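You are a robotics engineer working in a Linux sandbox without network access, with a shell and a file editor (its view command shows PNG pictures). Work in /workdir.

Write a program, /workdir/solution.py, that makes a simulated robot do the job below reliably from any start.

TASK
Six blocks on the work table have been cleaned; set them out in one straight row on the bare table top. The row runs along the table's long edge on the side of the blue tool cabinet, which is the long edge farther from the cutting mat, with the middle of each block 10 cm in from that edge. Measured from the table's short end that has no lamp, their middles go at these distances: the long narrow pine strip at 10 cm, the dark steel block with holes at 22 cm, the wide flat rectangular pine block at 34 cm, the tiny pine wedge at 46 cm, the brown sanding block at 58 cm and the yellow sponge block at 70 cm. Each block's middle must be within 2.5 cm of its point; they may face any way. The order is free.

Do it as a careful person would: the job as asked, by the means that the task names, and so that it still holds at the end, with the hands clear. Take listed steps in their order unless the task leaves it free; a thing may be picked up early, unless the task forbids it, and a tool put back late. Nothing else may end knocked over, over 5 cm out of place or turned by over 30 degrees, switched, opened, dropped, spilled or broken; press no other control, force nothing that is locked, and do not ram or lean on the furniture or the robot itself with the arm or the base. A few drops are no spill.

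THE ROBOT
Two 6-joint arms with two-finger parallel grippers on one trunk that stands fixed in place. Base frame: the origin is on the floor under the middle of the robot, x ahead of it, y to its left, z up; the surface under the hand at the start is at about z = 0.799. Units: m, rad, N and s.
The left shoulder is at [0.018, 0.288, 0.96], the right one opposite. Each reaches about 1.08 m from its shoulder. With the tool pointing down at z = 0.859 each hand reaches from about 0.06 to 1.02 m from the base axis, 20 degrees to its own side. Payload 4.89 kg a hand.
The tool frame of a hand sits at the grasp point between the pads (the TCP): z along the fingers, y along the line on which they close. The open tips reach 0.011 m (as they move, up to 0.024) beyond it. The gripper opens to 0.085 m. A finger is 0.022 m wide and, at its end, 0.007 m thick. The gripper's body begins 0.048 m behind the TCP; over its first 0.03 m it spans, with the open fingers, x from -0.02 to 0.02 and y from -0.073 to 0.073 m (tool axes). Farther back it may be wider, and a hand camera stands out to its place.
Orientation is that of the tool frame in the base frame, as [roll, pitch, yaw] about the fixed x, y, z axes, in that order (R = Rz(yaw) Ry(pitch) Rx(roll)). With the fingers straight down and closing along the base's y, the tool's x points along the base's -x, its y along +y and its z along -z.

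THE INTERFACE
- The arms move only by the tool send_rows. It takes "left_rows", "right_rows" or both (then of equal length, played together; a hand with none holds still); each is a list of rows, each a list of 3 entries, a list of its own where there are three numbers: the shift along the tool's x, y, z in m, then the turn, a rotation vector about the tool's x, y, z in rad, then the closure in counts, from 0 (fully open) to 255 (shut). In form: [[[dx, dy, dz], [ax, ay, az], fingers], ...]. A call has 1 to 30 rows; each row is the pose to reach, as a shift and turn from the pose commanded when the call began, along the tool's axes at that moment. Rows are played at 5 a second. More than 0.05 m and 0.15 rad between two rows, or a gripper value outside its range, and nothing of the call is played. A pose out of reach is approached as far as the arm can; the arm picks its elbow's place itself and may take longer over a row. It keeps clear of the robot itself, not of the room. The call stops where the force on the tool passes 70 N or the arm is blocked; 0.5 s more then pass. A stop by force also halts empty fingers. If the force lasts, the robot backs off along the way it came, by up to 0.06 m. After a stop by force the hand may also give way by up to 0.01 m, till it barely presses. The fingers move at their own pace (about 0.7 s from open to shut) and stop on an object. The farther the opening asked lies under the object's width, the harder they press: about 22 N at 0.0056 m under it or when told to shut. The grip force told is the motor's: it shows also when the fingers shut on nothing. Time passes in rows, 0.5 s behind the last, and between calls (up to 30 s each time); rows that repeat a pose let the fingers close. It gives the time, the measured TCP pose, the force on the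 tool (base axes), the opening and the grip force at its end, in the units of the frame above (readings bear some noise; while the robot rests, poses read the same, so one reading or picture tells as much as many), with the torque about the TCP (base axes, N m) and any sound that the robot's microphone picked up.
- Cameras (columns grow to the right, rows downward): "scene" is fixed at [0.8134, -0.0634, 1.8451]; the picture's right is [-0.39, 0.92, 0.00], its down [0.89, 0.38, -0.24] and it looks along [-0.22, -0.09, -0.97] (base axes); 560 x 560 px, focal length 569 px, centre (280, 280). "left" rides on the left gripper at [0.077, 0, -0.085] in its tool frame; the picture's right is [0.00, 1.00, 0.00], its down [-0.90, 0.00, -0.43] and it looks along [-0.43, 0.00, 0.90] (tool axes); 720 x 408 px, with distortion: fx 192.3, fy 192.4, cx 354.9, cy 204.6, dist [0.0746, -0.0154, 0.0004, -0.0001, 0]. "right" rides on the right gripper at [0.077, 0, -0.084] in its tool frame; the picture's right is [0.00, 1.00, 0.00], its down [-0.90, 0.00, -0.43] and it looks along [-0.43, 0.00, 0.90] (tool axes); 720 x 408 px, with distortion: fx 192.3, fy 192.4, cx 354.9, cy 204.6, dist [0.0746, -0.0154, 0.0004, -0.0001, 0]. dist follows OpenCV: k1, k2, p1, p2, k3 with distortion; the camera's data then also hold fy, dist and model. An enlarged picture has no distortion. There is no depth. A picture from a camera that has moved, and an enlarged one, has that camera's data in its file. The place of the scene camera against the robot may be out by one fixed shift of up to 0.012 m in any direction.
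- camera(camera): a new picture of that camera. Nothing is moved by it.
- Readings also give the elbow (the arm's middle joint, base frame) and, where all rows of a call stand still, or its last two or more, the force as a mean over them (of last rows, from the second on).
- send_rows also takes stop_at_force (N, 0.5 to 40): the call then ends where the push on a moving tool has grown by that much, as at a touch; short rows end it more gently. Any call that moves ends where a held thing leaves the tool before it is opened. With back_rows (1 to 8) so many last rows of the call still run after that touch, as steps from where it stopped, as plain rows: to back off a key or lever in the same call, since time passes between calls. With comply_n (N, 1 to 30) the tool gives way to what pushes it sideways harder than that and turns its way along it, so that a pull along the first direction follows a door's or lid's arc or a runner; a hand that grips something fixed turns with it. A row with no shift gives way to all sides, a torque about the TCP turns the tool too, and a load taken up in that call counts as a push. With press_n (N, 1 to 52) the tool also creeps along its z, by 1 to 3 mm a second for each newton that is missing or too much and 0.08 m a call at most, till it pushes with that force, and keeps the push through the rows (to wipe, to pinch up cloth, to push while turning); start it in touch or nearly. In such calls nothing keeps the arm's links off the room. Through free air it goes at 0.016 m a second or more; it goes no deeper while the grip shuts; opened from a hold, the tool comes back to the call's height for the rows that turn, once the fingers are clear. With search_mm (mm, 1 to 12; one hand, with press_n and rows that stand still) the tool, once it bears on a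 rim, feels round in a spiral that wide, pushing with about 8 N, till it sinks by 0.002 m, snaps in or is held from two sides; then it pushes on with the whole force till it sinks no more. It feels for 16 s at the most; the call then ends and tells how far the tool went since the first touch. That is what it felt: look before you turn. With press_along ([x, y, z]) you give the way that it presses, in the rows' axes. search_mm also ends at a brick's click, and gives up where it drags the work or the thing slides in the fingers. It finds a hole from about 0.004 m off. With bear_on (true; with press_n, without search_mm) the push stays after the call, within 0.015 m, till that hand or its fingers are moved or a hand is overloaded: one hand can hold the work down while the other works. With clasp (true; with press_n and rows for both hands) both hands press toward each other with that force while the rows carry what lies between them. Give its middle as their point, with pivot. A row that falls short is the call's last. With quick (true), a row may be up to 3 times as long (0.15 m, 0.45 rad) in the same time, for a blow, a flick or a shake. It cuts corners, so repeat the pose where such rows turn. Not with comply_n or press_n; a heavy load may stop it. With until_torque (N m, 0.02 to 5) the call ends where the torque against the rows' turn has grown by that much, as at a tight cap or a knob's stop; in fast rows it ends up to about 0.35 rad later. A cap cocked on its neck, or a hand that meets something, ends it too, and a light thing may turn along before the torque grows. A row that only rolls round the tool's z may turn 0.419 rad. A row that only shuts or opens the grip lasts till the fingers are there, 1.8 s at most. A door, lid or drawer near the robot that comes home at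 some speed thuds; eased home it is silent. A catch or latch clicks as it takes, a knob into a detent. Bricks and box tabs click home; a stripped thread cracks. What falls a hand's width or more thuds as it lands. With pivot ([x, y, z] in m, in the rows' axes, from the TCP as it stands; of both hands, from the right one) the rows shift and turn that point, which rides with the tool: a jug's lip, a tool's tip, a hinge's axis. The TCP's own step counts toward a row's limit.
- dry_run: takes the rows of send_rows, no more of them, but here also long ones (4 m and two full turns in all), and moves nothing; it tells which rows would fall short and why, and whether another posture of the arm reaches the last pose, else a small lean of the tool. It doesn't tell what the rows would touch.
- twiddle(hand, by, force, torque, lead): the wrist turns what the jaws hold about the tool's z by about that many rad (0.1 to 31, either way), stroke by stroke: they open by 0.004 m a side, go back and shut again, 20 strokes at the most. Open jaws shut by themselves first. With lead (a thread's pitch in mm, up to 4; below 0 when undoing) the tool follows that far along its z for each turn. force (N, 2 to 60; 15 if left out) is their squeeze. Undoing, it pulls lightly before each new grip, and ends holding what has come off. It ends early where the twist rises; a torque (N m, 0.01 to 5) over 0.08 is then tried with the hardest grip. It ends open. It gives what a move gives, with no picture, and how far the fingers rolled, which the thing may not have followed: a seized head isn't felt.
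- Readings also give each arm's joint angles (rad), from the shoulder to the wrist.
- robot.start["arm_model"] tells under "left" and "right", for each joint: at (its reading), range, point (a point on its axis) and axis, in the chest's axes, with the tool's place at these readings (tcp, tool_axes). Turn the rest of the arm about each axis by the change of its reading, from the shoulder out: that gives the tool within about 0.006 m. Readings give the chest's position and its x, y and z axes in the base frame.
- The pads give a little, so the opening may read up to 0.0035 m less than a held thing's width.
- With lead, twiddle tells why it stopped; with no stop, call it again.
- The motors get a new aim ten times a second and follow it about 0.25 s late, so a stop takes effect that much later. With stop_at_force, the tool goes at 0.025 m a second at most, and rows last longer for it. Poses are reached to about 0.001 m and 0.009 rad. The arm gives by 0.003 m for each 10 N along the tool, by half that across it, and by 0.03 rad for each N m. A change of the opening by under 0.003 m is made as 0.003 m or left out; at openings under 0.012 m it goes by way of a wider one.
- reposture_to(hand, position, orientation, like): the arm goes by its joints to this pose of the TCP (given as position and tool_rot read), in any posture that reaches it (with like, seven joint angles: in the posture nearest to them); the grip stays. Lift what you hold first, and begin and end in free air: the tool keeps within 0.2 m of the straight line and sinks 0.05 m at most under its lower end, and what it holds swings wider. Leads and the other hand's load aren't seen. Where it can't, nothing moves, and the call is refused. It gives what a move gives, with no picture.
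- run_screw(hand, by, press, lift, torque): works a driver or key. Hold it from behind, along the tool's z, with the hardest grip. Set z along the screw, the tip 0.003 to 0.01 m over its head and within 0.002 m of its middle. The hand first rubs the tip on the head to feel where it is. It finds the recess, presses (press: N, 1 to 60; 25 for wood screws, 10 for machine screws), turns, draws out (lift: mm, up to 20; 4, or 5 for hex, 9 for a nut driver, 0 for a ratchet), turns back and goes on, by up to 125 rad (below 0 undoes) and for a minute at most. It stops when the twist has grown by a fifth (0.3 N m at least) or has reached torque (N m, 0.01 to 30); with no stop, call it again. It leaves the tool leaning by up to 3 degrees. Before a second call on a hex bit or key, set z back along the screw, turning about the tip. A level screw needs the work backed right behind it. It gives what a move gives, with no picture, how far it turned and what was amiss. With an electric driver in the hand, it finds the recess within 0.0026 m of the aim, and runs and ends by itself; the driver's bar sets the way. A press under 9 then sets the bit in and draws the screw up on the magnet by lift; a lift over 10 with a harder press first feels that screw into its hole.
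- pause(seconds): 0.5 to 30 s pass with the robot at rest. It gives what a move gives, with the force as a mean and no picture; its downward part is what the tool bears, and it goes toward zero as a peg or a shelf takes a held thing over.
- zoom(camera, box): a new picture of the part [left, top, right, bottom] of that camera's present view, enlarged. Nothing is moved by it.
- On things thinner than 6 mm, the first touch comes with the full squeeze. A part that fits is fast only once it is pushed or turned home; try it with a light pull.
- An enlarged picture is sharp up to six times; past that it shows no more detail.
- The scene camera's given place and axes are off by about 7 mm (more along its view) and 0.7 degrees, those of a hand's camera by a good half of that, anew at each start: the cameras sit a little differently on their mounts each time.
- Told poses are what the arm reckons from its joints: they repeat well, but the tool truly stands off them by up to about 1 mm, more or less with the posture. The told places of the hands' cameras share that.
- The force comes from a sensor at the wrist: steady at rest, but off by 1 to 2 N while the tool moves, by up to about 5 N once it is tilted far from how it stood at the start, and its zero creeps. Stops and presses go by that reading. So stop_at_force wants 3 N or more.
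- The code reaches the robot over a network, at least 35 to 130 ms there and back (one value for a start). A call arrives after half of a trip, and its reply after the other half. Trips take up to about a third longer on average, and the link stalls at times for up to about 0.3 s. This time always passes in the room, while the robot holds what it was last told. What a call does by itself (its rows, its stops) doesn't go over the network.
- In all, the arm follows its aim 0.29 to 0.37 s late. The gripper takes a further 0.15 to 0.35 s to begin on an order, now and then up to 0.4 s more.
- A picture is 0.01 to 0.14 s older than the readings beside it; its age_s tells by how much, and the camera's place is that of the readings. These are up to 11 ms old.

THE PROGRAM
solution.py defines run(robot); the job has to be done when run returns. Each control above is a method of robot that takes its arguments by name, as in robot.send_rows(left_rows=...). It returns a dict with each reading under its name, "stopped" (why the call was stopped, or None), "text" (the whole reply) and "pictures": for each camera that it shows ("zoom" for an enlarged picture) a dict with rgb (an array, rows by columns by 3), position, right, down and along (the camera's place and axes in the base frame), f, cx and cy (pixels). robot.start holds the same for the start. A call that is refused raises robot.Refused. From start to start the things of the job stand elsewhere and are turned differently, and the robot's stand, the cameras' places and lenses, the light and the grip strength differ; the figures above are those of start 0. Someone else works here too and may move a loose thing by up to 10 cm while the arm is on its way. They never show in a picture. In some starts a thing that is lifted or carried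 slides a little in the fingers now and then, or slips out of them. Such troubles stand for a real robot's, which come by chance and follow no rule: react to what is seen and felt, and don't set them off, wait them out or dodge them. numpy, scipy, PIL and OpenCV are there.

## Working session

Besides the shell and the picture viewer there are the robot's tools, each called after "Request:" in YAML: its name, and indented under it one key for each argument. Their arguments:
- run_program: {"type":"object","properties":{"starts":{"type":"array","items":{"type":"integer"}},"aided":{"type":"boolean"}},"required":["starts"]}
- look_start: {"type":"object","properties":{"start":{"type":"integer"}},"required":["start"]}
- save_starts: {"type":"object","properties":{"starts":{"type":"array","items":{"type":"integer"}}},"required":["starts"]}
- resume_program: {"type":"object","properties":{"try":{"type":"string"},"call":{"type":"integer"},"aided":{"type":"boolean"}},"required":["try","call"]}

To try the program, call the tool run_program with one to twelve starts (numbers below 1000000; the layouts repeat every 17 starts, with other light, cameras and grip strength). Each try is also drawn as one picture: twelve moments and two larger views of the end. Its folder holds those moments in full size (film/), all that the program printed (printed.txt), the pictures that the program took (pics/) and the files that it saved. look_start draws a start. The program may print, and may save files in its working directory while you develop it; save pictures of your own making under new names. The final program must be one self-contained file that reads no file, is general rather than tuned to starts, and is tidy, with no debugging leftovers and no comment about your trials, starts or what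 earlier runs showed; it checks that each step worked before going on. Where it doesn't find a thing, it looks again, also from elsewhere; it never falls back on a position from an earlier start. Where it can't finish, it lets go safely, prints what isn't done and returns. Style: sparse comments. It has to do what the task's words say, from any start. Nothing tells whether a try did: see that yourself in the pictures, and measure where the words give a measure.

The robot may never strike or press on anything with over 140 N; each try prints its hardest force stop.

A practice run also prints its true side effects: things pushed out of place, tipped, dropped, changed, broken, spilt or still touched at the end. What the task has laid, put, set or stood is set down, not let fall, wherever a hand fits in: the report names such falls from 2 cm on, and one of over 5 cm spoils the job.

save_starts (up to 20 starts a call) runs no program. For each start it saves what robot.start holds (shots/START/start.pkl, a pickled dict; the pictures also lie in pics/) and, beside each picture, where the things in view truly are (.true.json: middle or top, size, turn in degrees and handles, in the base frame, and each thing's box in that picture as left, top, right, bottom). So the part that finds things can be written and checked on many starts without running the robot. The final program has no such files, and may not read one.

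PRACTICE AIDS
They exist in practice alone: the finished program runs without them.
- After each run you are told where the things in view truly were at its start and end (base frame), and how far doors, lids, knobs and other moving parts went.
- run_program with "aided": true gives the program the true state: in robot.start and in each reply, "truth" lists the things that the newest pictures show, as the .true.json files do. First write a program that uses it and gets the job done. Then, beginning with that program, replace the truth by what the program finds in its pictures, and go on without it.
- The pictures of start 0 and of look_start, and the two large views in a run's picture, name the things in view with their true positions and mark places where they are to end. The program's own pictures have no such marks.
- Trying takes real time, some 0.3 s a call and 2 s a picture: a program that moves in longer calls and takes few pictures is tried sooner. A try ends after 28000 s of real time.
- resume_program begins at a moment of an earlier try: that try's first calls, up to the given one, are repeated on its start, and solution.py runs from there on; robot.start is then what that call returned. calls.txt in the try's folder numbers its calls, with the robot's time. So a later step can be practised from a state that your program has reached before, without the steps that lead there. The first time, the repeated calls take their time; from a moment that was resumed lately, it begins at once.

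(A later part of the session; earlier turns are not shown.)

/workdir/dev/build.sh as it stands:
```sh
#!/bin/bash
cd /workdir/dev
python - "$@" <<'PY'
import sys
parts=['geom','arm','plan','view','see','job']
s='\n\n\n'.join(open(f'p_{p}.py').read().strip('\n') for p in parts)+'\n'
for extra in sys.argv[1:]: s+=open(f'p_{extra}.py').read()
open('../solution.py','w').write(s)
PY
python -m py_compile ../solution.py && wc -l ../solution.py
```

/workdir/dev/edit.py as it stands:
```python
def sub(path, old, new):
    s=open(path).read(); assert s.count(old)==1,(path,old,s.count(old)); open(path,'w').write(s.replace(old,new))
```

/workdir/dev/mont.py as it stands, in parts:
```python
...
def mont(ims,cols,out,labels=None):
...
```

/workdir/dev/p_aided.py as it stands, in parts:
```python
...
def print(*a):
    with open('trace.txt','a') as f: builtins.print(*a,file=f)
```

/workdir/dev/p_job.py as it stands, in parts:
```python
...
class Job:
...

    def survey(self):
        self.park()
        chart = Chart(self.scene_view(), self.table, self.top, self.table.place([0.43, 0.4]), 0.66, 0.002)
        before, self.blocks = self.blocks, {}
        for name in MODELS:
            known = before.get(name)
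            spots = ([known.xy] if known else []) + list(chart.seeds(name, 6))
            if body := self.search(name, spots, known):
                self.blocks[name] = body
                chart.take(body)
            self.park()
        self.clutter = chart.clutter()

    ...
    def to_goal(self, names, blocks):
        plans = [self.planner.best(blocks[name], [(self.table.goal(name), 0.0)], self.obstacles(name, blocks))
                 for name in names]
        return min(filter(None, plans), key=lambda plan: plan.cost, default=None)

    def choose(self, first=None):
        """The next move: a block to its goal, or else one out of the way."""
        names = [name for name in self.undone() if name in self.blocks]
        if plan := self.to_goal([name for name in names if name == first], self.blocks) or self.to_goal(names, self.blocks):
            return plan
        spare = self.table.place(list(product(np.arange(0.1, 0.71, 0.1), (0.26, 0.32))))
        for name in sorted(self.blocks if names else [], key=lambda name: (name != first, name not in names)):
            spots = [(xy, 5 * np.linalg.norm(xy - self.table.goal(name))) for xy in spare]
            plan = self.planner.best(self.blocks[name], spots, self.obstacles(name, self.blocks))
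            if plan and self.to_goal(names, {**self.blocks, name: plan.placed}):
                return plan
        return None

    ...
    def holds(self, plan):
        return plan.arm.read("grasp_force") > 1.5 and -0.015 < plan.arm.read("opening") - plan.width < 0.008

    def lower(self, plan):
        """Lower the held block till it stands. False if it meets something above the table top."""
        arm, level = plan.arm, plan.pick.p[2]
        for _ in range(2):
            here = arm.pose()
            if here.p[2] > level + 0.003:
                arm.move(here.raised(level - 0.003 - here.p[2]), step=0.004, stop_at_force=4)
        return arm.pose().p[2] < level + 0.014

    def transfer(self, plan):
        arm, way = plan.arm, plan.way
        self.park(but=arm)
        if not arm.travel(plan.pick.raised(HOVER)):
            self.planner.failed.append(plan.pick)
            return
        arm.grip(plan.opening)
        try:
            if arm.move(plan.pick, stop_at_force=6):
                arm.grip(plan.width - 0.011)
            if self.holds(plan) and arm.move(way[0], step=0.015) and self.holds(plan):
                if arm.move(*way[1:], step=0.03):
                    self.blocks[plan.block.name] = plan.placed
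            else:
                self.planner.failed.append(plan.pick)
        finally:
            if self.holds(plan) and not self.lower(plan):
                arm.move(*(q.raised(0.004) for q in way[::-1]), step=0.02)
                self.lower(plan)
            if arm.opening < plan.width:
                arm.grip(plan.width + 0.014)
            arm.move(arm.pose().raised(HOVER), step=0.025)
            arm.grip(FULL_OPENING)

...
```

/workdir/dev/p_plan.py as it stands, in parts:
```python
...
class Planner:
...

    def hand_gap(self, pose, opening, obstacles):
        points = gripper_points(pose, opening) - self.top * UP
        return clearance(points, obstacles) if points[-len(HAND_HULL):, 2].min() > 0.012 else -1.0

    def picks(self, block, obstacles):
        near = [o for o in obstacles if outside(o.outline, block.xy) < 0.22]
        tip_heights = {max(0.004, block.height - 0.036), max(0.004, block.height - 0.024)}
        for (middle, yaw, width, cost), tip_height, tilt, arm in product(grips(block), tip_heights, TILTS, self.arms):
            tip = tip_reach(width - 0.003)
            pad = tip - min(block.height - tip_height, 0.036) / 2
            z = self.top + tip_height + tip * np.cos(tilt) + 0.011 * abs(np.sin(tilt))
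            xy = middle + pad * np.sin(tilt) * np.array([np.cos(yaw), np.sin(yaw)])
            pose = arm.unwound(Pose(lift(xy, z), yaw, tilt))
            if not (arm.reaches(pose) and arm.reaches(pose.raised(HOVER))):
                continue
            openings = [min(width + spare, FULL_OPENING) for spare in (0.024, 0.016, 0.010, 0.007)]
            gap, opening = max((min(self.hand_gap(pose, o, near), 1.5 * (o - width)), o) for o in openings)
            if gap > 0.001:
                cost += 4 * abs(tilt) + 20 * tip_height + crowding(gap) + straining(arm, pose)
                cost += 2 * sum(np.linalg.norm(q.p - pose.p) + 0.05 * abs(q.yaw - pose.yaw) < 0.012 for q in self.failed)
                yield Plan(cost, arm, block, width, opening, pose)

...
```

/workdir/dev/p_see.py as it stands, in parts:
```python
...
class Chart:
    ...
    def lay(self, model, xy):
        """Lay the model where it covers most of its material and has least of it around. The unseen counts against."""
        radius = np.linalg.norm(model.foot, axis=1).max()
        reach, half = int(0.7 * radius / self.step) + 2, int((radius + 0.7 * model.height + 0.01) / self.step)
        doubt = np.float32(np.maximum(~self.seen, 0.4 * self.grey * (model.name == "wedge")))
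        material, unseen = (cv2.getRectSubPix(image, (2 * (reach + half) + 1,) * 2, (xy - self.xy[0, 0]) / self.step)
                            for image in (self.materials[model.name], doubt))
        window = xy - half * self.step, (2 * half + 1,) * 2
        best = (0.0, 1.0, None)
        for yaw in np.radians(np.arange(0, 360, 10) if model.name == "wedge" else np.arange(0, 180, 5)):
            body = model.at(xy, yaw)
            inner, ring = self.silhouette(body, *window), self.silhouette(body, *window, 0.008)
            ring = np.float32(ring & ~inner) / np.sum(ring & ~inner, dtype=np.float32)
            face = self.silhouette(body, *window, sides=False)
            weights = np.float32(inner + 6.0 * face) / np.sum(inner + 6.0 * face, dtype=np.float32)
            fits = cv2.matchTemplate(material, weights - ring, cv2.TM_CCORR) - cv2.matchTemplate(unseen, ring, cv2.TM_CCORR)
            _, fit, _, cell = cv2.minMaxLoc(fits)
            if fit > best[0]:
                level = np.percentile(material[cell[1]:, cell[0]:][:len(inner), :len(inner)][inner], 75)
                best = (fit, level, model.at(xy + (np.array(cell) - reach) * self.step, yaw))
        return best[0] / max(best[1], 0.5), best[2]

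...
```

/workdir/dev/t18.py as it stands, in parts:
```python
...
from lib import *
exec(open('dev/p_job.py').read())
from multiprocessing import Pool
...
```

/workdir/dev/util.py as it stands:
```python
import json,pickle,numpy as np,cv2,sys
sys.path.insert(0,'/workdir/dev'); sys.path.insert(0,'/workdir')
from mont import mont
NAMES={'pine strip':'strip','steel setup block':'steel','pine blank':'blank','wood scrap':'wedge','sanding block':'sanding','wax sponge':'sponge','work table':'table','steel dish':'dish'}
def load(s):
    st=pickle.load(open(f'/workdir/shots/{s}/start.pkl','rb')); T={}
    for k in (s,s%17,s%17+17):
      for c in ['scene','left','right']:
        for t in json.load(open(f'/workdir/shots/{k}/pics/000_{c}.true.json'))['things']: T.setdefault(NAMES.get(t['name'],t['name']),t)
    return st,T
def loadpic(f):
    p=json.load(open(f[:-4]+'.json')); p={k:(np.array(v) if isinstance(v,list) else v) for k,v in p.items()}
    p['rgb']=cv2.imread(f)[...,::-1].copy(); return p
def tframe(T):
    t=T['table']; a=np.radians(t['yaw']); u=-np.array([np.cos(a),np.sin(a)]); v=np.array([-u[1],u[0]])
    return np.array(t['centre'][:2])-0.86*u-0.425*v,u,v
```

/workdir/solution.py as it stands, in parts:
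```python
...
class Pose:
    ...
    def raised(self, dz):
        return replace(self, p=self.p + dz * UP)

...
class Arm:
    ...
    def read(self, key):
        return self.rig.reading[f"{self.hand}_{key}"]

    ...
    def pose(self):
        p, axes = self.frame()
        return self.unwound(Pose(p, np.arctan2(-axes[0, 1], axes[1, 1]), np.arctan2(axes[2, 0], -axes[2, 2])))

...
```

```bash
cd /workdir; sed -n '343p;691p' solution.py; python - <<'E'
import sys; sys.path.insert(0,'dev')
from edit import sub
sub('dev/p_plan.py','''                cost += 2 * sum(np.linalg.norm(q.p - pose.p) + 0.05 * abs(q.yaw - pose.yaw) < 0.012 for q in self.failed)
''','''                cost += 2 * self.failures(pose)
''')
sub('dev/p_plan.py','''    def hand_gap(self''','''    def failures(self, pose):
        return sum(np.linalg.norm(q.p - pose.p) + 0.05 * abs(q.yaw - pose.yaw) < 0.012 for q in self.failed)

    def hand_gap(self''')
sub('dev/p_see.py','''            fits = cv2.matchTemplate(material, weights - ring, cv2.TM_CCORR) - cv2.matchTemplate(unseen, ring, cv2.TM_CCORR)
            _, fit, _, cell = cv2.minMaxLoc(fits)
''','''            fits = cv2.matchTemplate(material, weights - ring, cv2.TM_CCORR)
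            _, fit, _, cell = cv2.minMaxLoc(fits - cv2.matchTemplate(unseen, ring, cv2.TM_CCORR))
''')
sub('dev/p_job.py','''        if plan := self.to_goal([name for name in names if name == first], self.blocks) or self.to_goal(names, self.blocks):
            return plan
''','''        if plan := self.to_goal({first} & set(names), self.blocks) or self.to_goal(names, self.blocks):
            return plan
''')
sub('dev/p_job.py','''        return plan.arm.read("grasp_force") > 1.5 and -0.015 < plan.arm.read("opening") - plan.width < 0.008
''','''        arm = plan.arm
        return (arm.opening < plan.width and arm.read("grasp_force") > 1.5
                and -0.015 < arm.read("opening") - plan.width < 0.008)
''')
sub('dev/p_job.py','''    def transfer(self, plan):
''','''    def transfer(self, plan):
        """Pick, carry and set down; whatever goes wrong, the hand ends open and raised."""
''')
sub('dev/p_job.py','''    def survey(self):
''','''    def survey(self):
        """Find all blocks anew, with the arms out of the picture."""
''')
sub('dev/p_job.py','''        """Lower the held block till it stands. False if it meets something above the table top."""''','''        """Lower the held block till it stands. False if it touches down much too early."""''')
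E
dev/build.sh; awk 'length>120{print FILENAME": "FNR": "length}' solution.py; grep -n "#" solution.py; grep -n "open(\|pickle\|truth\|print" solution.py; cp solution.py dev/final_v1.py
```

```text
                cost += 2 * sum(np.linalg.norm(q.p - pose.p) + 0.05 * abs(q.yaw - pose.yaw) < 0.012 for q in self.failed)
            fits = cv2.matchTemplate(material, weights - ring, cv2.TM_CCORR) - cv2.matchTemplate(unseen, ring, cv2.TM_CCORR)
988 ../solution.py
85:# Each block as it normally stands, then as it may lie after a fall; in the order of search.
127:# ---------------------------------------------------------------- arms
162:# Palm, wrist and camera, in the tool frame.
271:# ---------------------------------------------------------------- planning
395:# ---------------------------------------------------------------- cameras
503:        if abs(state[18]) < 0.006:  # the told height is better than a measured one that confirms it
508:# ---------------------------------------------------------------- finding things
756:# ---------------------------------------------------------------- the job
986:            print("Stopped:", trouble)
988:    print("Not in place: " + ", ".join(undone) if undone else "All six blocks are in place.")
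```

Request:
run_program:
  starts: [102,103,104,105,106,107,108,109,110,111,112,113]

```text
start 102: the program ran to its end; ended at 267 s after 174 calls; force stops 0; side effects: none; picture: runs/018_start102/film.png
truly, at the start (base frame, m): pine strip middle [0.491, 0.039, 0.808], turned 135.0 degrees; work table middle [1.135, -0.279, 0.4], turned 135.0 degrees; steel setup block middle [0.694, -0.003, 0.824], turned 135.0 degrees; pine blank middle [0.819, -0.007, 0.808], turned 135.0 degrees; wood scrap middle [0.708, 0.085, 0.808], turned 133.0 degrees; sanding block middle [0.775, -0.156, 0.814], turned 135.0 degrees; wax sponge middle [0.952, -0.349, 0.813]
truly, at the end (base frame, m): pine strip middle [0.368, 0.029, 0.808], turned -135.0 degrees; work table middle [1.135, -0.279, 0.4], turned 135.0 degrees; steel setup block middle [0.453, -0.055, 0.824], turned -135.0 degrees; pine blank middle [0.538, -0.14, 0.808], turned -135.0 degrees; wood scrap middle [0.621, -0.227, 0.808], turned 47.0 degrees; sanding block middle [0.709, -0.309, 0.814], turned -135.0 degrees; wax sponge middle [0.793, -0.394, 0.813]
truly, parts that move: screw case lid turns from 0 (shut) to 115 (open) degrees: -0 at the start, -0 to -0 on the way, -0 at the end
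All six blocks are in place.

start 103: the program ran to its end; ended at 313 s after 198 calls; force stops 0; side effects: none; picture: runs/018_start103/film.png
truly, at the start (base frame, m): pine strip middle [0.552, 0.218, 0.808], turned 135.0 degrees; work table middle [1.17, -0.244, 0.4], turned 135.0 degrees; steel setup block middle [0.805, 0.185, 0.824], turned 135.0 degrees; pine blank middle [0.705, 0.086, 0.808], turned 135.0 degrees; wood scrap middle [0.658, 0.162, 0.808], turned 92.0 degrees; sanding block middle [0.794, -0.142, 0.814], turned 135.0 degrees; wax sponge middle [0.929, -0.139, 0.813]
truly, at the end (base frame, m): pine strip middle [0.402, 0.064, 0.808], turned -135.0 degrees; work table middle [1.17, -0.244, 0.4], turned 135.0 degrees; steel setup block middle [0.488, -0.02, 0.824], turned -135.0 degrees; pine blank middle [0.573, -0.106, 0.808], turned -135.0 degrees; wood scrap middle [0.656, -0.193, 0.808], turned 44.0 degrees; sanding block middle [0.742, -0.274, 0.814], turned -136.0 degrees; wax sponge middle [0.821, -0.363, 0.813]
truly, parts that move: screw case lid turns from 0 (shut) to 115 (open) degrees: -0 at the start, -0 to -0 on the way, -0 at the end
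All six blocks are in place.

start 104: the program ran to its end; ended at 282 s after 174 calls; force stops 0; side effects: none; picture: runs/018_start104/film.png
truly, at the start (base frame, m): pine strip middle [0.744, 0.219, 0.808], turned 90.0 degrees; work table middle [0.655, -0.45, 0.4], turned 90.0 degrees; steel setup block middle [0.814, 0.158, 0.824], turned 90.0 degrees; pine blank middle [0.617, 0.223, 0.808], turned 90.0 degrees; wood scrap middle [0.614, 0.074, 0.808], turned 164.0 degrees; sanding block middle [0.438, -0.02, 0.814], turned 90.0 degrees; wax sponge middle [0.442, -0.229, 0.813]; screw case catch middle [0.624, -0.39, 0.817], turned to -0.0 degrees (shut 0.0, open 80.0); screw case lid middle [0.591, -0.426, 0.82], turned to -0.0 degrees (shut 0.0, open 115.0); wood screw middle [0.595, -0.417, 0.807], turned 97.0 degrees; clear screw case middle [0.592, -0.427, 0.809], turned 90.0 degrees; wood screw middle [0.761, -0.069, 0.805], turned -177.0 degrees; wood screw middle [0.78, -0.067, 0.805], turned -15.0 degrees; steel dish middle [0.78, -0.07, 0.807], turned 90.0 degrees; countersink bit middle [0.728, -0.458, 0.805], turned -68.0 degrees; wood screw middle [0.799, -0.073, 0.805], turned 5.0 degrees
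truly, at the end (base frame, m): pine strip middle [0.333, 0.31, 0.808], turned 180.0 degrees; work table middle [0.655, -0.45, 0.4], turned 90.0 degrees; steel setup block middle [0.332, 0.188, 0.824], turned 180.0 degrees; pine blank middle [0.332, 0.068, 0.808], turned 0.0 degrees; wood scrap middle [0.331, -0.05, 0.808], turned 177.0 degrees; sanding block middle [0.335, -0.17, 0.814], turned 179.0 degrees; wax sponge middle [0.328, -0.289, 0.813]; paste wax tin lid middle [0.33, -0.65, 0.83], turned 90.0 degrees; paste wax tin middle [0.33, -0.65, 0.816], turned 90.0 degrees; slotted pine stand middle [0.547, -0.635, 0.843], turned 90.0 degrees; screw case lid middle [0.591, -0.426, 0.82], turned to -0.0 degrees (shut 0.0, open 115.0); clear screw case middle [0.592, -0.427, 0.809], turned 90.0 degrees; hilt button middle [0.37, -0.815, 0.839], slid to -0.0 (shut 0.0, open 0.002); wooden bracket middle [0.717, -0.617, 0.838], turned -169.0 degrees; countersink bit middle [0.728, -0.458, 0.805], turned -68.0 degrees; prop hilt middle [0.37, -0.866, 0.818], turned 90.0 degrees
truly, parts that move: screw case catch turns from 0 (shut) to 80 (open) degrees: -0 at the start, -0 to -0 on the way, -0 at the end; screw case lid turns from 0 (shut) to 115 (open) degrees: -0 at the start, -0 to -0 on the way, -0 at the end; hilt button slides from 0 (shut) to 2 (open) mm: -0 at the start, -0 to -0 on the way, -0 at the end
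All six blocks are in place.

start 105: the program ran to its end; ended at 273 s after 168 calls; force stops 0; side effects: none; picture: runs/018_start105/film.png
truly, at the start (base frame, m): pine strip middle [0.536, 0.205, 0.808], turned 135.0 degrees; work table middle [1.135, -0.279, 0.4], turned 135.0 degrees; steel setup block middle [0.754, 0.187, 0.824], turned 135.0 degrees; pine blank middle [0.588, -0.097, 0.808], turned 135.0 degrees; wood scrap middle [0.831, 0.173, 0.808], turned 108.0 degrees; sanding block middle [0.787, -0.093, 0.814], turned 135.0 degrees; wax sponge middle [0.834, -0.347, 0.813]
truly, at the end (base frame, m): pine strip middle [0.369, 0.028, 0.808], turned -135.0 degrees; work table middle [1.135, -0.279, 0.4], turned 135.0 degrees; steel setup block middle [0.455, -0.056, 0.824], turned -135.0 degrees; pine blank middle [0.54, -0.143, 0.808], turned -136.0 degrees; wood scrap middle [0.625, -0.226, 0.808], turned 48.0 degrees; sanding block middle [0.71, -0.31, 0.814], turned -135.0 degrees; wax sponge middle [0.792, -0.399, 0.813]
All six blocks are in place.

start 106: the program ran to its end; ended at 269 s after 172 calls; force stops 0; side effects: none; picture: runs/018_start106/film.png
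truly, at the start (base frame, m): pine strip middle [0.604, 0.189, 0.808], turned 135.0 degrees; work table middle [1.135, -0.208, 0.4], turned 135.0 degrees; steel setup block middle [0.758, 0.078, 0.824], turned 135.0 degrees; pine blank middle [0.685, 0.054, 0.808], turned 135.0 degrees; wood scrap middle [0.903, 0.08, 0.808], turned 62.0 degrees; sanding block middle [0.865, -0.074, 0.814], turned 135.0 degrees; wax sponge middle [0.812, -0.156, 0.813]
truly, at the end (base frame, m): pine strip middle [0.368, 0.1, 0.808], turned -135.0 degrees; work table middle [1.135, -0.208, 0.4], turned 135.0 degrees; steel setup block middle [0.452, 0.016, 0.824], turned -135.0 degrees; pine blank middle [0.536, -0.071, 0.808], turned -135.0 degrees; wood scrap middle [0.623, -0.155, 0.808], turned 44.0 degrees; sanding block middle [0.708, -0.239, 0.814], turned -135.0 degrees; wax sponge middle [0.793, -0.322, 0.813]
truly, parts that move: screw case catch turns from 0 (shut) to 80 (open) degrees: -0 at the start, -0 to -0 on the way, -0 at the end; screw case lid turns from 0 (shut) to 115 (open) degrees: -0 at the start, -0 to -0 on the way, -0 at the end
All six blocks are in place.

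start 107: the program ran to its end; ended at 266 s after 171 calls; force stops 0; side effects: none; picture: runs/018_start107/film.png
truly, at the start (base frame, m): pine strip middle [0.686, 0.238, 0.808], turned 135.0 degrees; work table middle [1.135, -0.138, 0.4], turned 135.0 degrees; steel setup block middle [0.888, 0.147, 0.824], turned 135.0 degrees; pine blank middle [0.592, 0.189, 0.808], turned 135.0 degrees; wood scrap middle [0.77, 0.038, 0.808], turned 151.0 degrees; sanding block middle [0.884, -0.003, 0.814], turned 135.0 degrees; wax sponge middle [0.897, -0.182, 0.813]
truly, at the end (base frame, m): pine strip middle [0.37, 0.171, 0.808], turned -135.0 degrees; work table middle [1.135, -0.138, 0.4], turned 135.0 degrees; steel setup block middle [0.455, 0.086, 0.824], turned -135.0 degrees; pine blank middle [0.538, 0.0, 0.808], turned -135.0 degrees; wood scrap middle [0.624, -0.085, 0.808], turned -138.0 degrees; sanding block middle [0.71, -0.172, 0.814], turned 135.0 degrees; wax sponge middle [0.796, -0.251, 0.813]
truly, parts that move: screw case lid turns from 0 (shut) to 115 (open) degrees: -0 at the start, -0 to -0 on the way, -0 at the end; screw case catch turns from 0 (shut) to 80 (open) degrees: -0 at the start, -0 to -0 on the way, -0 at the end
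All six blocks are in place.

start 108: the program ran to its end; ended at 337 s after 215 calls; force stops 0; side effects: none; picture: runs/018_start108/film.png
truly, at the start (base frame, m): pine strip middle [0.522, 0.308, 0.808], turned 135.0 degrees; work table middle [1.1, -0.173, 0.4], turned 135.0 degrees; steel setup block middle [0.658, 0.402, 0.824], turned 135.0 degrees; pine blank middle [0.606, 0.36, 0.808], turned 135.0 degrees; wood scrap middle [0.843, 0.111, 0.808], turned -5.0 degrees; sanding block middle [0.767, -0.006, 0.814], turned 135.0 degrees; wax sponge middle [0.73, -0.105, 0.813]
truly, at the end (base frame, m): pine strip middle [0.33, 0.134, 0.808], turned 45.0 degrees; work table middle [1.1, -0.173, 0.4], turned 135.0 degrees; steel setup block middle [0.415, 0.051, 0.824], turned -135.0 degrees; pine blank middle [0.502, -0.037, 0.808], turned -135.0 degrees; wood scrap middle [0.586, -0.121, 0.808], turned 42.0 degrees; sanding block middle [0.67, -0.205, 0.814], turned -136.0 degrees; wax sponge middle [0.757, -0.287, 0.813]
truly, parts that move: screw case lid turns from 0 (shut) to 115 (open) degrees: -0 at the start, -0 to -0 on the way, -0 at the end
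All six blocks are in place.

start 109: the program ran to its end; ended at 279 s after 169 calls; force stops 0; side effects: none; picture: runs/018_start109/film.png
truly, at the start (base frame, m): pine strip middle [0.692, 0.148, 0.808], turned 135.0 degrees; work table middle [1.206, -0.208, 0.4], turned 135.0 degrees; steel setup block middle [0.867, 0.211, 0.824], turned 135.0 degrees; pine blank middle [0.82, -0.161, 0.808], turned 135.0 degrees; wood scrap middle [0.807, -0.004, 0.808], turned 53.0 degrees; sanding block middle [0.945, -0.139, 0.814], turned 135.0 degrees; wax sponge middle [0.983, -0.291, 0.813]
truly, at the end (base frame, m): pine strip middle [0.439, 0.101, 0.808], turned -135.0 degrees; work table middle [1.206, -0.208, 0.4], turned 135.0 degrees; steel setup block middle [0.524, 0.016, 0.824], turned -135.0 degrees; pine blank middle [0.608, -0.069, 0.808], turned -135.0 degrees; wood scrap middle [0.691, -0.156, 0.808], turned 44.0 degrees; sanding block middle [0.781, -0.236, 0.814], turned -136.0 degrees; wax sponge middle [0.865, -0.321, 0.813]
truly, parts that move: screw case lid turns from 0 (shut) to 115 (open) degrees: -0 at the start, -0 to -0 on the way, -0 at the end; screw case catch turns from 0 (shut) to 80 (open) degrees: -0 at the start, -0 to -0 on the way, -0 at the end
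All six blocks are in place.

start 110: the program ran to its end; ended at 278 s after 175 calls; force stops 0; side effects: none; picture: runs/018_start110/film.png
truly, at the start (base frame, m): pine strip middle [0.533, 0.243, 0.808], turned 135.0 degrees; work table middle [1.135, -0.208, 0.4], turned 135.0 degrees; steel setup block middle [0.687, 0.363, 0.824], turned 135.0 degrees; pine blank middle [0.784, 0.141, 0.808], turned 135.0 degrees; wood scrap middle [0.79, 0.279, 0.808], turned -91.0 degrees; sanding block middle [0.68, -0.05, 0.814], turned 135.0 degrees; wax sponge middle [0.883, -0.086, 0.813]
truly, at the end (base frame, m): pine strip middle [0.368, 0.099, 0.808], turned -135.0 degrees; work table middle [1.135, -0.208, 0.4], turned 135.0 degrees; steel setup block middle [0.456, 0.015, 0.824], turned -135.0 degrees; pine blank middle [0.538, -0.07, 0.808], turned -135.0 degrees; wood scrap middle [0.622, -0.155, 0.808], turned -135.0 degrees; sanding block middle [0.71, -0.239, 0.814], turned -135.0 degrees; wax sponge middle [0.796, -0.323, 0.813]
truly, parts that move: screw case lid turns from 0 (shut) to 115 (open) degrees: -0 at the start, -0 to -0 on the way, -0 at the end
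All six blocks are in place.

start 111: the program ran to its end; ended at 259 s after 169 calls; force stops 0; side effects: none; picture: runs/018_start111/film.png
truly, at the start (base frame, m): pine strip middle [0.637, 0.233, 0.808], turned 135.0 degrees; work table middle [1.206, -0.208, 0.4], turned 135.0 degrees; steel setup block middle [0.783, 0.148, 0.824], turned 135.0 degrees; pine blank middle [0.641, -0.14, 0.808], turned 135.0 degrees; wood scrap middle [0.891, 0.059, 0.808], turned 169.0 degrees; sanding block middle [0.951, -0.125, 0.814], turned 135.0 degrees; wax sponge middle [0.908, -0.267, 0.813]
truly, at the end (base frame, m): pine strip middle [0.439, 0.102, 0.808], turned -135.0 degrees; work table middle [1.206, -0.208, 0.4], turned 135.0 degrees; steel setup block middle [0.524, 0.017, 0.824], turned -135.0 degrees; pine blank middle [0.608, -0.068, 0.808], turned -135.0 degrees; wood scrap middle [0.692, -0.155, 0.808], turned -138.0 degrees; sanding block middle [0.776, -0.241, 0.814], turned -135.0 degrees; wax sponge middle [0.864, -0.322, 0.813]
truly, parts that move: screw case lid turns from 0 (shut) to 115 (open) degrees: -0 at the start, -0 to -0 on the way, -0 at the end; screw case catch turns from 0 (shut) to 80 (open) degrees: -0 at the start, -0 to -0 on the way, -0 at the end
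All six blocks are in place.

start 112: the program ran to its end; ended at 269 s after 176 calls; force stops 0; side effects: none; picture: runs/018_start112/film.png
truly, at the start (base frame, m): pine strip middle [0.6, 0.259, 0.808], turned 135.0 degrees; work table middle [1.135, -0.208, 0.4], turned 135.0 degrees; steel setup block middle [0.759, 0.142, 0.824], turned 135.0 degrees; pine blank middle [0.6, -0.009, 0.808], turned 135.0 degrees; wood scrap middle [0.868, 0.218, 0.808], turned -156.0 degrees; sanding block middle [0.742, -0.074, 0.814], turned 135.0 degrees; wax sponge middle [0.917, -0.153, 0.813]
truly, at the end (base frame, m): pine strip middle [0.37, 0.099, 0.808], turned -136.0 degrees; work table middle [1.135, -0.208, 0.4], turned 135.0 degrees; steel setup block middle [0.455, 0.015, 0.824], turned -135.0 degrees; pine blank middle [0.539, -0.072, 0.808], turned -135.0 degrees; wood scrap middle [0.625, -0.156, 0.808], turned -138.0 degrees; sanding block middle [0.712, -0.239, 0.814], turned -135.0 degrees; wax sponge middle [0.796, -0.325, 0.813]
truly, parts that move: screw case lid turns from 0 (shut) to 115 (open) degrees: -0 at the start, -0 to -0 on the way, -0 at the end; screw case catch turns from 0 (shut) to 80 (open) degrees: -0 at the start, -0 to -0 on the way, -0 at the end
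All six blocks are in place.

start 113: the program ran to its end; ended at 276 s after 170 calls; force stops 0; side effects: none; picture: runs/018_start113/film.png
truly, at the start (base frame, m): pine strip middle [0.67, 0.18, 0.808], turned 135.0 degrees; work table middle [1.17, -0.244, 0.4], turned 135.0 degrees; steel setup block middle [0.779, 0.112, 0.824], turned 135.0 degrees; pine blank middle [0.666, -0.185, 0.808], turned 135.0 degrees; wood scrap middle [0.923, 0.176, 0.808], turned 21.0 degrees; sanding block middle [0.839, -0.183, 0.814], turned 135.0 degrees; wax sponge middle [0.972, -0.31, 0.813]
truly, at the end (base frame, m): pine strip middle [0.404, 0.064, 0.808], turned -136.0 degrees; work table middle [1.17, -0.244, 0.4], turned 135.0 degrees; steel setup block middle [0.489, -0.023, 0.824], turned -135.0 degrees; pine blank middle [0.572, -0.107, 0.808], turned -135.0 degrees; wood scrap middle [0.658, -0.192, 0.808], turned 43.0 degrees; sanding block middle [0.746, -0.274, 0.814], turned -135.0 degrees; wax sponge middle [0.83, -0.358, 0.813]
truly, parts that move: screw case lid turns from 0 (shut) to 115 (open) degrees: -0 at the start, -0 to -0 on the way, -0 at the end; screw case catch turns from 0 (shut) to 80 (open) degrees: -0 at the start, -0 to -0 on the way, -0 at the end
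All six blocks are in place.
```

```bash
cd /workdir; cat > dev/meas.py <<'E'
import numpy as np,sys
def meas(txt):
    for l in txt.strip().split('\n'):
        x=[float(a) for a in l.split()]; s,cx,cy,yaw=x[:4]; a=np.radians(yaw); u=-np.array([np.cos(a),np.sin(a)]); v=np.array([-u[1],u[0]])
        c=np.array([cx,cy])-.86*u-.425*v; P=np.reshape(x[4:],(6,2))
        e=[1000*np.linalg.norm(p-(c+d*u+.1*v)) for p,d in zip(P,np.arange(6)*.12+.1)]
        print(int(s),np.round(e).astype(int),'max',round(max(e),1))
meas(sys.stdin.read())
E
python dev/meas.py <<'E'
102 1.135 -0.279 135 0.368 0.029 0.453 -0.055 0.538 -0.14 0.621 -0.227 0.709 -0.309 0.793 -0.394
103 1.17 -0.244 135 0.402 0.064 0.488 -0.02 0.573 -0.106 0.656 -0.193 0.742 -0.274 0.821 -0.363
104 0.655 -0.45 90 0.333 0.31 0.332 0.188 0.332 0.068 0.331 -0.05 0.335 -0.17 0.328 -0.289
105 1.135 -0.279 135 0.369 0.028 0.455 -0.056 0.54 -0.143 0.625 -0.226 0.71 -0.31 0.792 -0.399
106 1.135 -0.208 135 0.368 0.1 0.452 0.016 0.536 -0.071 0.623 -0.155 0.708 -0.239 0.793 -0.322
107 1.135 -0.138 135 0.37 0.171 0.455 0.086 0.538 0.0 0.624 -0.085 0.71 -0.172 0.796 -0.251
108 1.1 -0.173 135 0.33 0.134 0.415 0.051 0.502 -0.037 0.586 -0.121 0.67 -0.205 0.757 -0.287
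109 1.206 -0.208 135 0.439 0.101 0.524 0.016 0.608 -0.069 0.691 -0.156 0.781 -0.236 0.865 -0.321
110 1.135 -0.208 135 0.368 0.099 0.456 0.015 0.538 -0.07 0.622 -0.155 0.71 -0.239 0.796 -0.323
111 1.206 -0.208 135 0.439 0.102 0.524 0.017 0.608 -0.068 0.692 -0.155 0.776 -0.241 0.864 -0.322
112 1.135 -0.208 135 0.37 0.099 0.455 0.015 0.539 -0.072 0.625 -0.156 0.712 -0.239 0.796 -0.325
113 1.17 -0.244 135 0.404 0.064 0.489 -0.023 0.572 -0.107 0.658 -0.192 0.746 -0.274 0.83 -0.358
E
for s in 103 108; do echo $s; awk '$2>45{printf "%s:%s%s ", $1,$2,substr($4,1,1)} END{print ""}' runs/018_start$s/calls.txt; ls runs/018_start$s/pics | grep "scene.png" | tr '\n' ' '; done; cat dev/mont.py; for d in runs/018*; do echo -n "$(ls $d/pics | grep -c scene.png) "; done
```

```text
102 [0 1 1 2 3 2] max 2.6
103 [1 1 1 2 2 6] max 6.5
104 [3 3 3 1 5 2] max 5.0
105 [1 2 3 3 3 3] max 3.3
106 [0 1 2 1 1 3] max 2.8
107 [3 3 1 2 4 5] max 5.4
108 [3 3 2 2 2 3] max 2.9
109 [1 1 1 3 5 4] max 4.7
110 [1 3 1 0 3 4] max 4.3
111 [2 2 2 1 2 3] max 2.8
112 [2 2 2 3 5 4] max 4.9
113 [1 2 1 1 4 4] max 4.2
103
22:47.0s 23:47.1c 24:47.3c 25:47.9z 26:48.2z 27:49.0z 28:50.1z 29:50.9z 30:51.6z 31:52.8z 32:53.9z 33:54.3z 34:54.8z 35:55.4z 36:56.0z 37:56.3z 38:56.8z 39:57.2z 40:57.7z 41:58.5z 42:59.1z 43:60.0z 44:60.4z 45:60.7z 46:61.4z 47:62.5z 48:63.3z 49:64.3z 50:65.0z 51:72.3s 52:72.4z 53:74.5s 54:75.8s 55:79.9s 56:81.3s 57:82.8s 58:86.5s 59:88.7s 60:90.0s 61:91.8s 62:93.1s 63:97.3s 64:97.4c 65:97.8z 66:98.1z 67:98.8z 68:99.2z 69:99.6z 70:100.4z 71:106.0s 72:106.1z 73:108.0s 74:108.8s 75:112.9s 76:114.2s 77:115.7s 78:119.5s 79:120.6s 80:121.8s 81:123.1s 82:126.8s 83:128.2s 84:129.4s 85:130.9s 86:132.7s 87:134.0s 88:138.1s 89:138.1c 90:138.5z 91:138.8z 92:139.6z 93:140.4z 94:140.8z 95:141.2z 96:142.1z 97:147.1s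 98:147.2z 99:149.2s 100:150.7s 101:154.7s 102:156.3s 103:157.8s 104:160.4s 105:163.3s 106:165.7s 107:167.4s 108:169.2s 109:170.9s 110:176.0s 111:176.0c 112:176.4z 113:176.7z 114:177.9z 115:178.4z 116:178.8z 117:179.6z 118:184.9s 119:185.0z 120:187.0s 121:187.9s 122:191.9s 123:193.4s 124:194.9s 125:198.5s 126:200.8s 127:202.1s 128:203.9s 129:205.2s 130:208.6s 131:208.7c 132:209.1z 133:209.4z 134:210.6z 135:211.0z 136:211.4z 137:212.2z 138:217.2s 139:217.2z 140:219.4s 141:220.8s 142:224.9s 143:226.4s 144:227.9s 145:230.7s 146:233.8s 147:236.2s 148:237.4s 149:239.3s 150:241.0s 151:245.2s 152:245.3c 153:245.7z 154:246.0z 155:247.1z 156:247.5z 157:248.0z 158:248.8z 159:254.5s 160:254.6z 161:256.5s 162:257.3s 163:261.4s 164:262.9s 165:264.3s 166:268.0s 167:270.2s 168:271.5s 169:273.4s 170:274.3s 171:277.9s 172:278.0c 173:278.4z 174:278.7z 175:279.6z 176:279.9z 177:280.3z 178:281.2z 179:286.4s 180:286.5z 181:288.0s 182:289.3s 183:293.4s 184:294.8s 185:296.3s 186:299.2s 187:301.6s 188:302.9s 189:304.8s 190:306.0s 191:309.7s 192:309.7c 193:310.1z 194:310.5z 195:311.3z 196:311.7z 197:312.1z 198:312.8z 
000_scene.png 004_scene.png 029_scene.png 030_scene.png 078_scene.png 108_scene.png 134_scene.png 156_scene.png 179_scene.png 201_scene.png 223_scene.png 108
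23:46.2s 24:46.5z 25:54.1s 26:54.1c 27:57.9s 28:58.1z 29:61.9s 30:61.9c 31:62.3z 32:62.6z 33:63.7z 34:64.7z 35:65.5z 36:66.3z 37:67.3z 38:68.5z 39:68.8z 40:69.5z 41:70.2z 42:70.9z 43:71.7z 44:72.4z 45:73.0z 46:73.8z 47:74.4z 48:75.2z 49:75.7z 50:76.1z 51:76.7z 52:77.5z 53:78.3z 54:79.1z 55:79.4z 56:80.2z 57:80.9z 58:81.8z 59:82.4z 60:83.0z 61:83.9z 62:89.4s 63:92.9s 64:92.9z 65:95.2s 66:96.6s 67:100.8s 68:102.2s 69:103.7s 70:107.4s 71:109.8s 72:111.0s 73:112.9s 74:114.2s 75:118.7s 76:118.7c 77:119.2z 78:119.5z 79:120.2z 80:120.8z 81:121.2z 82:122.0z 83:127.9s 84:128.0z 85:129.6s 86:130.7s 87:134.8s 88:136.1s 89:137.6s 90:140.1s 91:142.6s 92:144.0s 93:146.0s 94:147.4s 95:150.9s 96:151.0c 97:151.4z 98:151.7z 99:152.5z 100:153.1z 101:153.4z 102:154.2z 103:160.0s 104:160.1z 105:162.1s 106:163.8s 107:167.8s 108:169.3s 109:170.8s 110:173.3s 111:175.8s 112:178.1s 113:179.4s 114:181.3s 115:182.8s 116:187.5s 117:187.5c 118:187.9z 119:188.2z 120:189.1z 121:189.7z 122:190.1z 123:190.9z 124:196.9s 125:196.9z 126:198.9s 127:199.8s 128:203.9s 129:205.3s 130:206.8s 131:210.5s 132:211.8s 133:213.0s 134:214.3s 135:218.0s 136:219.4s 137:220.7s 138:222.0s 139:223.8s 140:225.1s 141:229.6s 142:229.7c 143:230.1z 144:230.4z 145:231.1z 146:231.9z 147:232.7z 148:233.4z 149:234.0z 150:234.5z 151:235.4z 152:236.2z 153:236.6z 154:237.3z 155:243.4s 156:243.4z 157:245.4s 158:246.3s 159:250.3s 160:251.6s 161:253.1s 162:256.8s 163:259.1s 164:260.3s 165:262.2s 166:263.5s 167:267.0s 168:267.1c 169:267.5z 170:267.8z 171:268.6z 172:269.0z 173:269.5z 174:270.4z 175:274.2s 176:274.2z 177:276.4s 178:277.9s 179:282.0s 180:283.3s 181:285.0s 182:289.1s 183:292.1s 184:293.4s 185:295.3s 186:297.0s 187:300.7s 188:300.7c 189:301.2z 190:301.5z 191:302.4z 192:302.8z 193:303.1z 194:303.9z 195:307.4s 196:307.5z 197:309.3s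 198:310.2s 199:314.4s 200:315.7s 201:317.2s 202:319.9s 203:322.5s 204:324.7s 205:326.0s 206:327.9s 207:328.8s 208:332.9s 209:332.9c 210:333.3z 211:333.7z 212:334.8z 213:335.2z 214:335.8z 215:336.6z 
000_scene.png 004_scene.png 033_scene.png 038_scene.png 093_scene.png 117_scene.png 141_scene.png 169_scene.png 197_scene.png 219_scene.png 241_scene.png import sys,cv2,numpy as np
def mont(ims,cols,out,labels=None):
    h=max(i.shape[0] for i in ims); w=max(i.shape[1] for i in ims)
    rows=(len(ims)+cols-1)//cols
    M=np.zeros((rows*h,cols*w,3),np.uint8)
    for k,i in enumerate(ims):
        i=i.copy()
        if labels: cv2.putText(i,str(labels[k]),(4,18),0,0.6,(0,0,255),2)
        M[k//cols*h:k//cols*h+i.shape[0],k%cols*w:k%cols*w+i.shape[1]]=i
    cv2.imwrite(out,M)
10 11 10 10 10 10 11 10 10 10 10 10 
```

```bash
cd /workdir; python - <<'E'
import sys; sys.path.insert(0,'dev')
from lib import *
fs=['103/pics/078_scene','103/pics/108_scene','103/pics/134_scene','108/pics/033_scene','108/pics/141_scene','108/pics/169_scene']
mont([cv2.imread(f'runs/018_start{f}.png') for f in fs],3,'dev/a.png',fs)
E
ls runs/018_start108/pics | grep png | head -22 | tr '\n' ' '
```

```text
000_left.png 000_right.png 000_scene.png 004_scene.png 006_zoom.png 009_zoom.png 011_zoom.png 014_zoom.png 016_zoom.png 019_zoom.png 023_zoom.png 025_zoom.png 028_zoom.png 030_zoom.png 033_scene.png 035_zoom.png 038_scene.png 039_zoom.png 040_zoom.png 041_zoom.png 042_zoom.png 043_zoom.png 
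```

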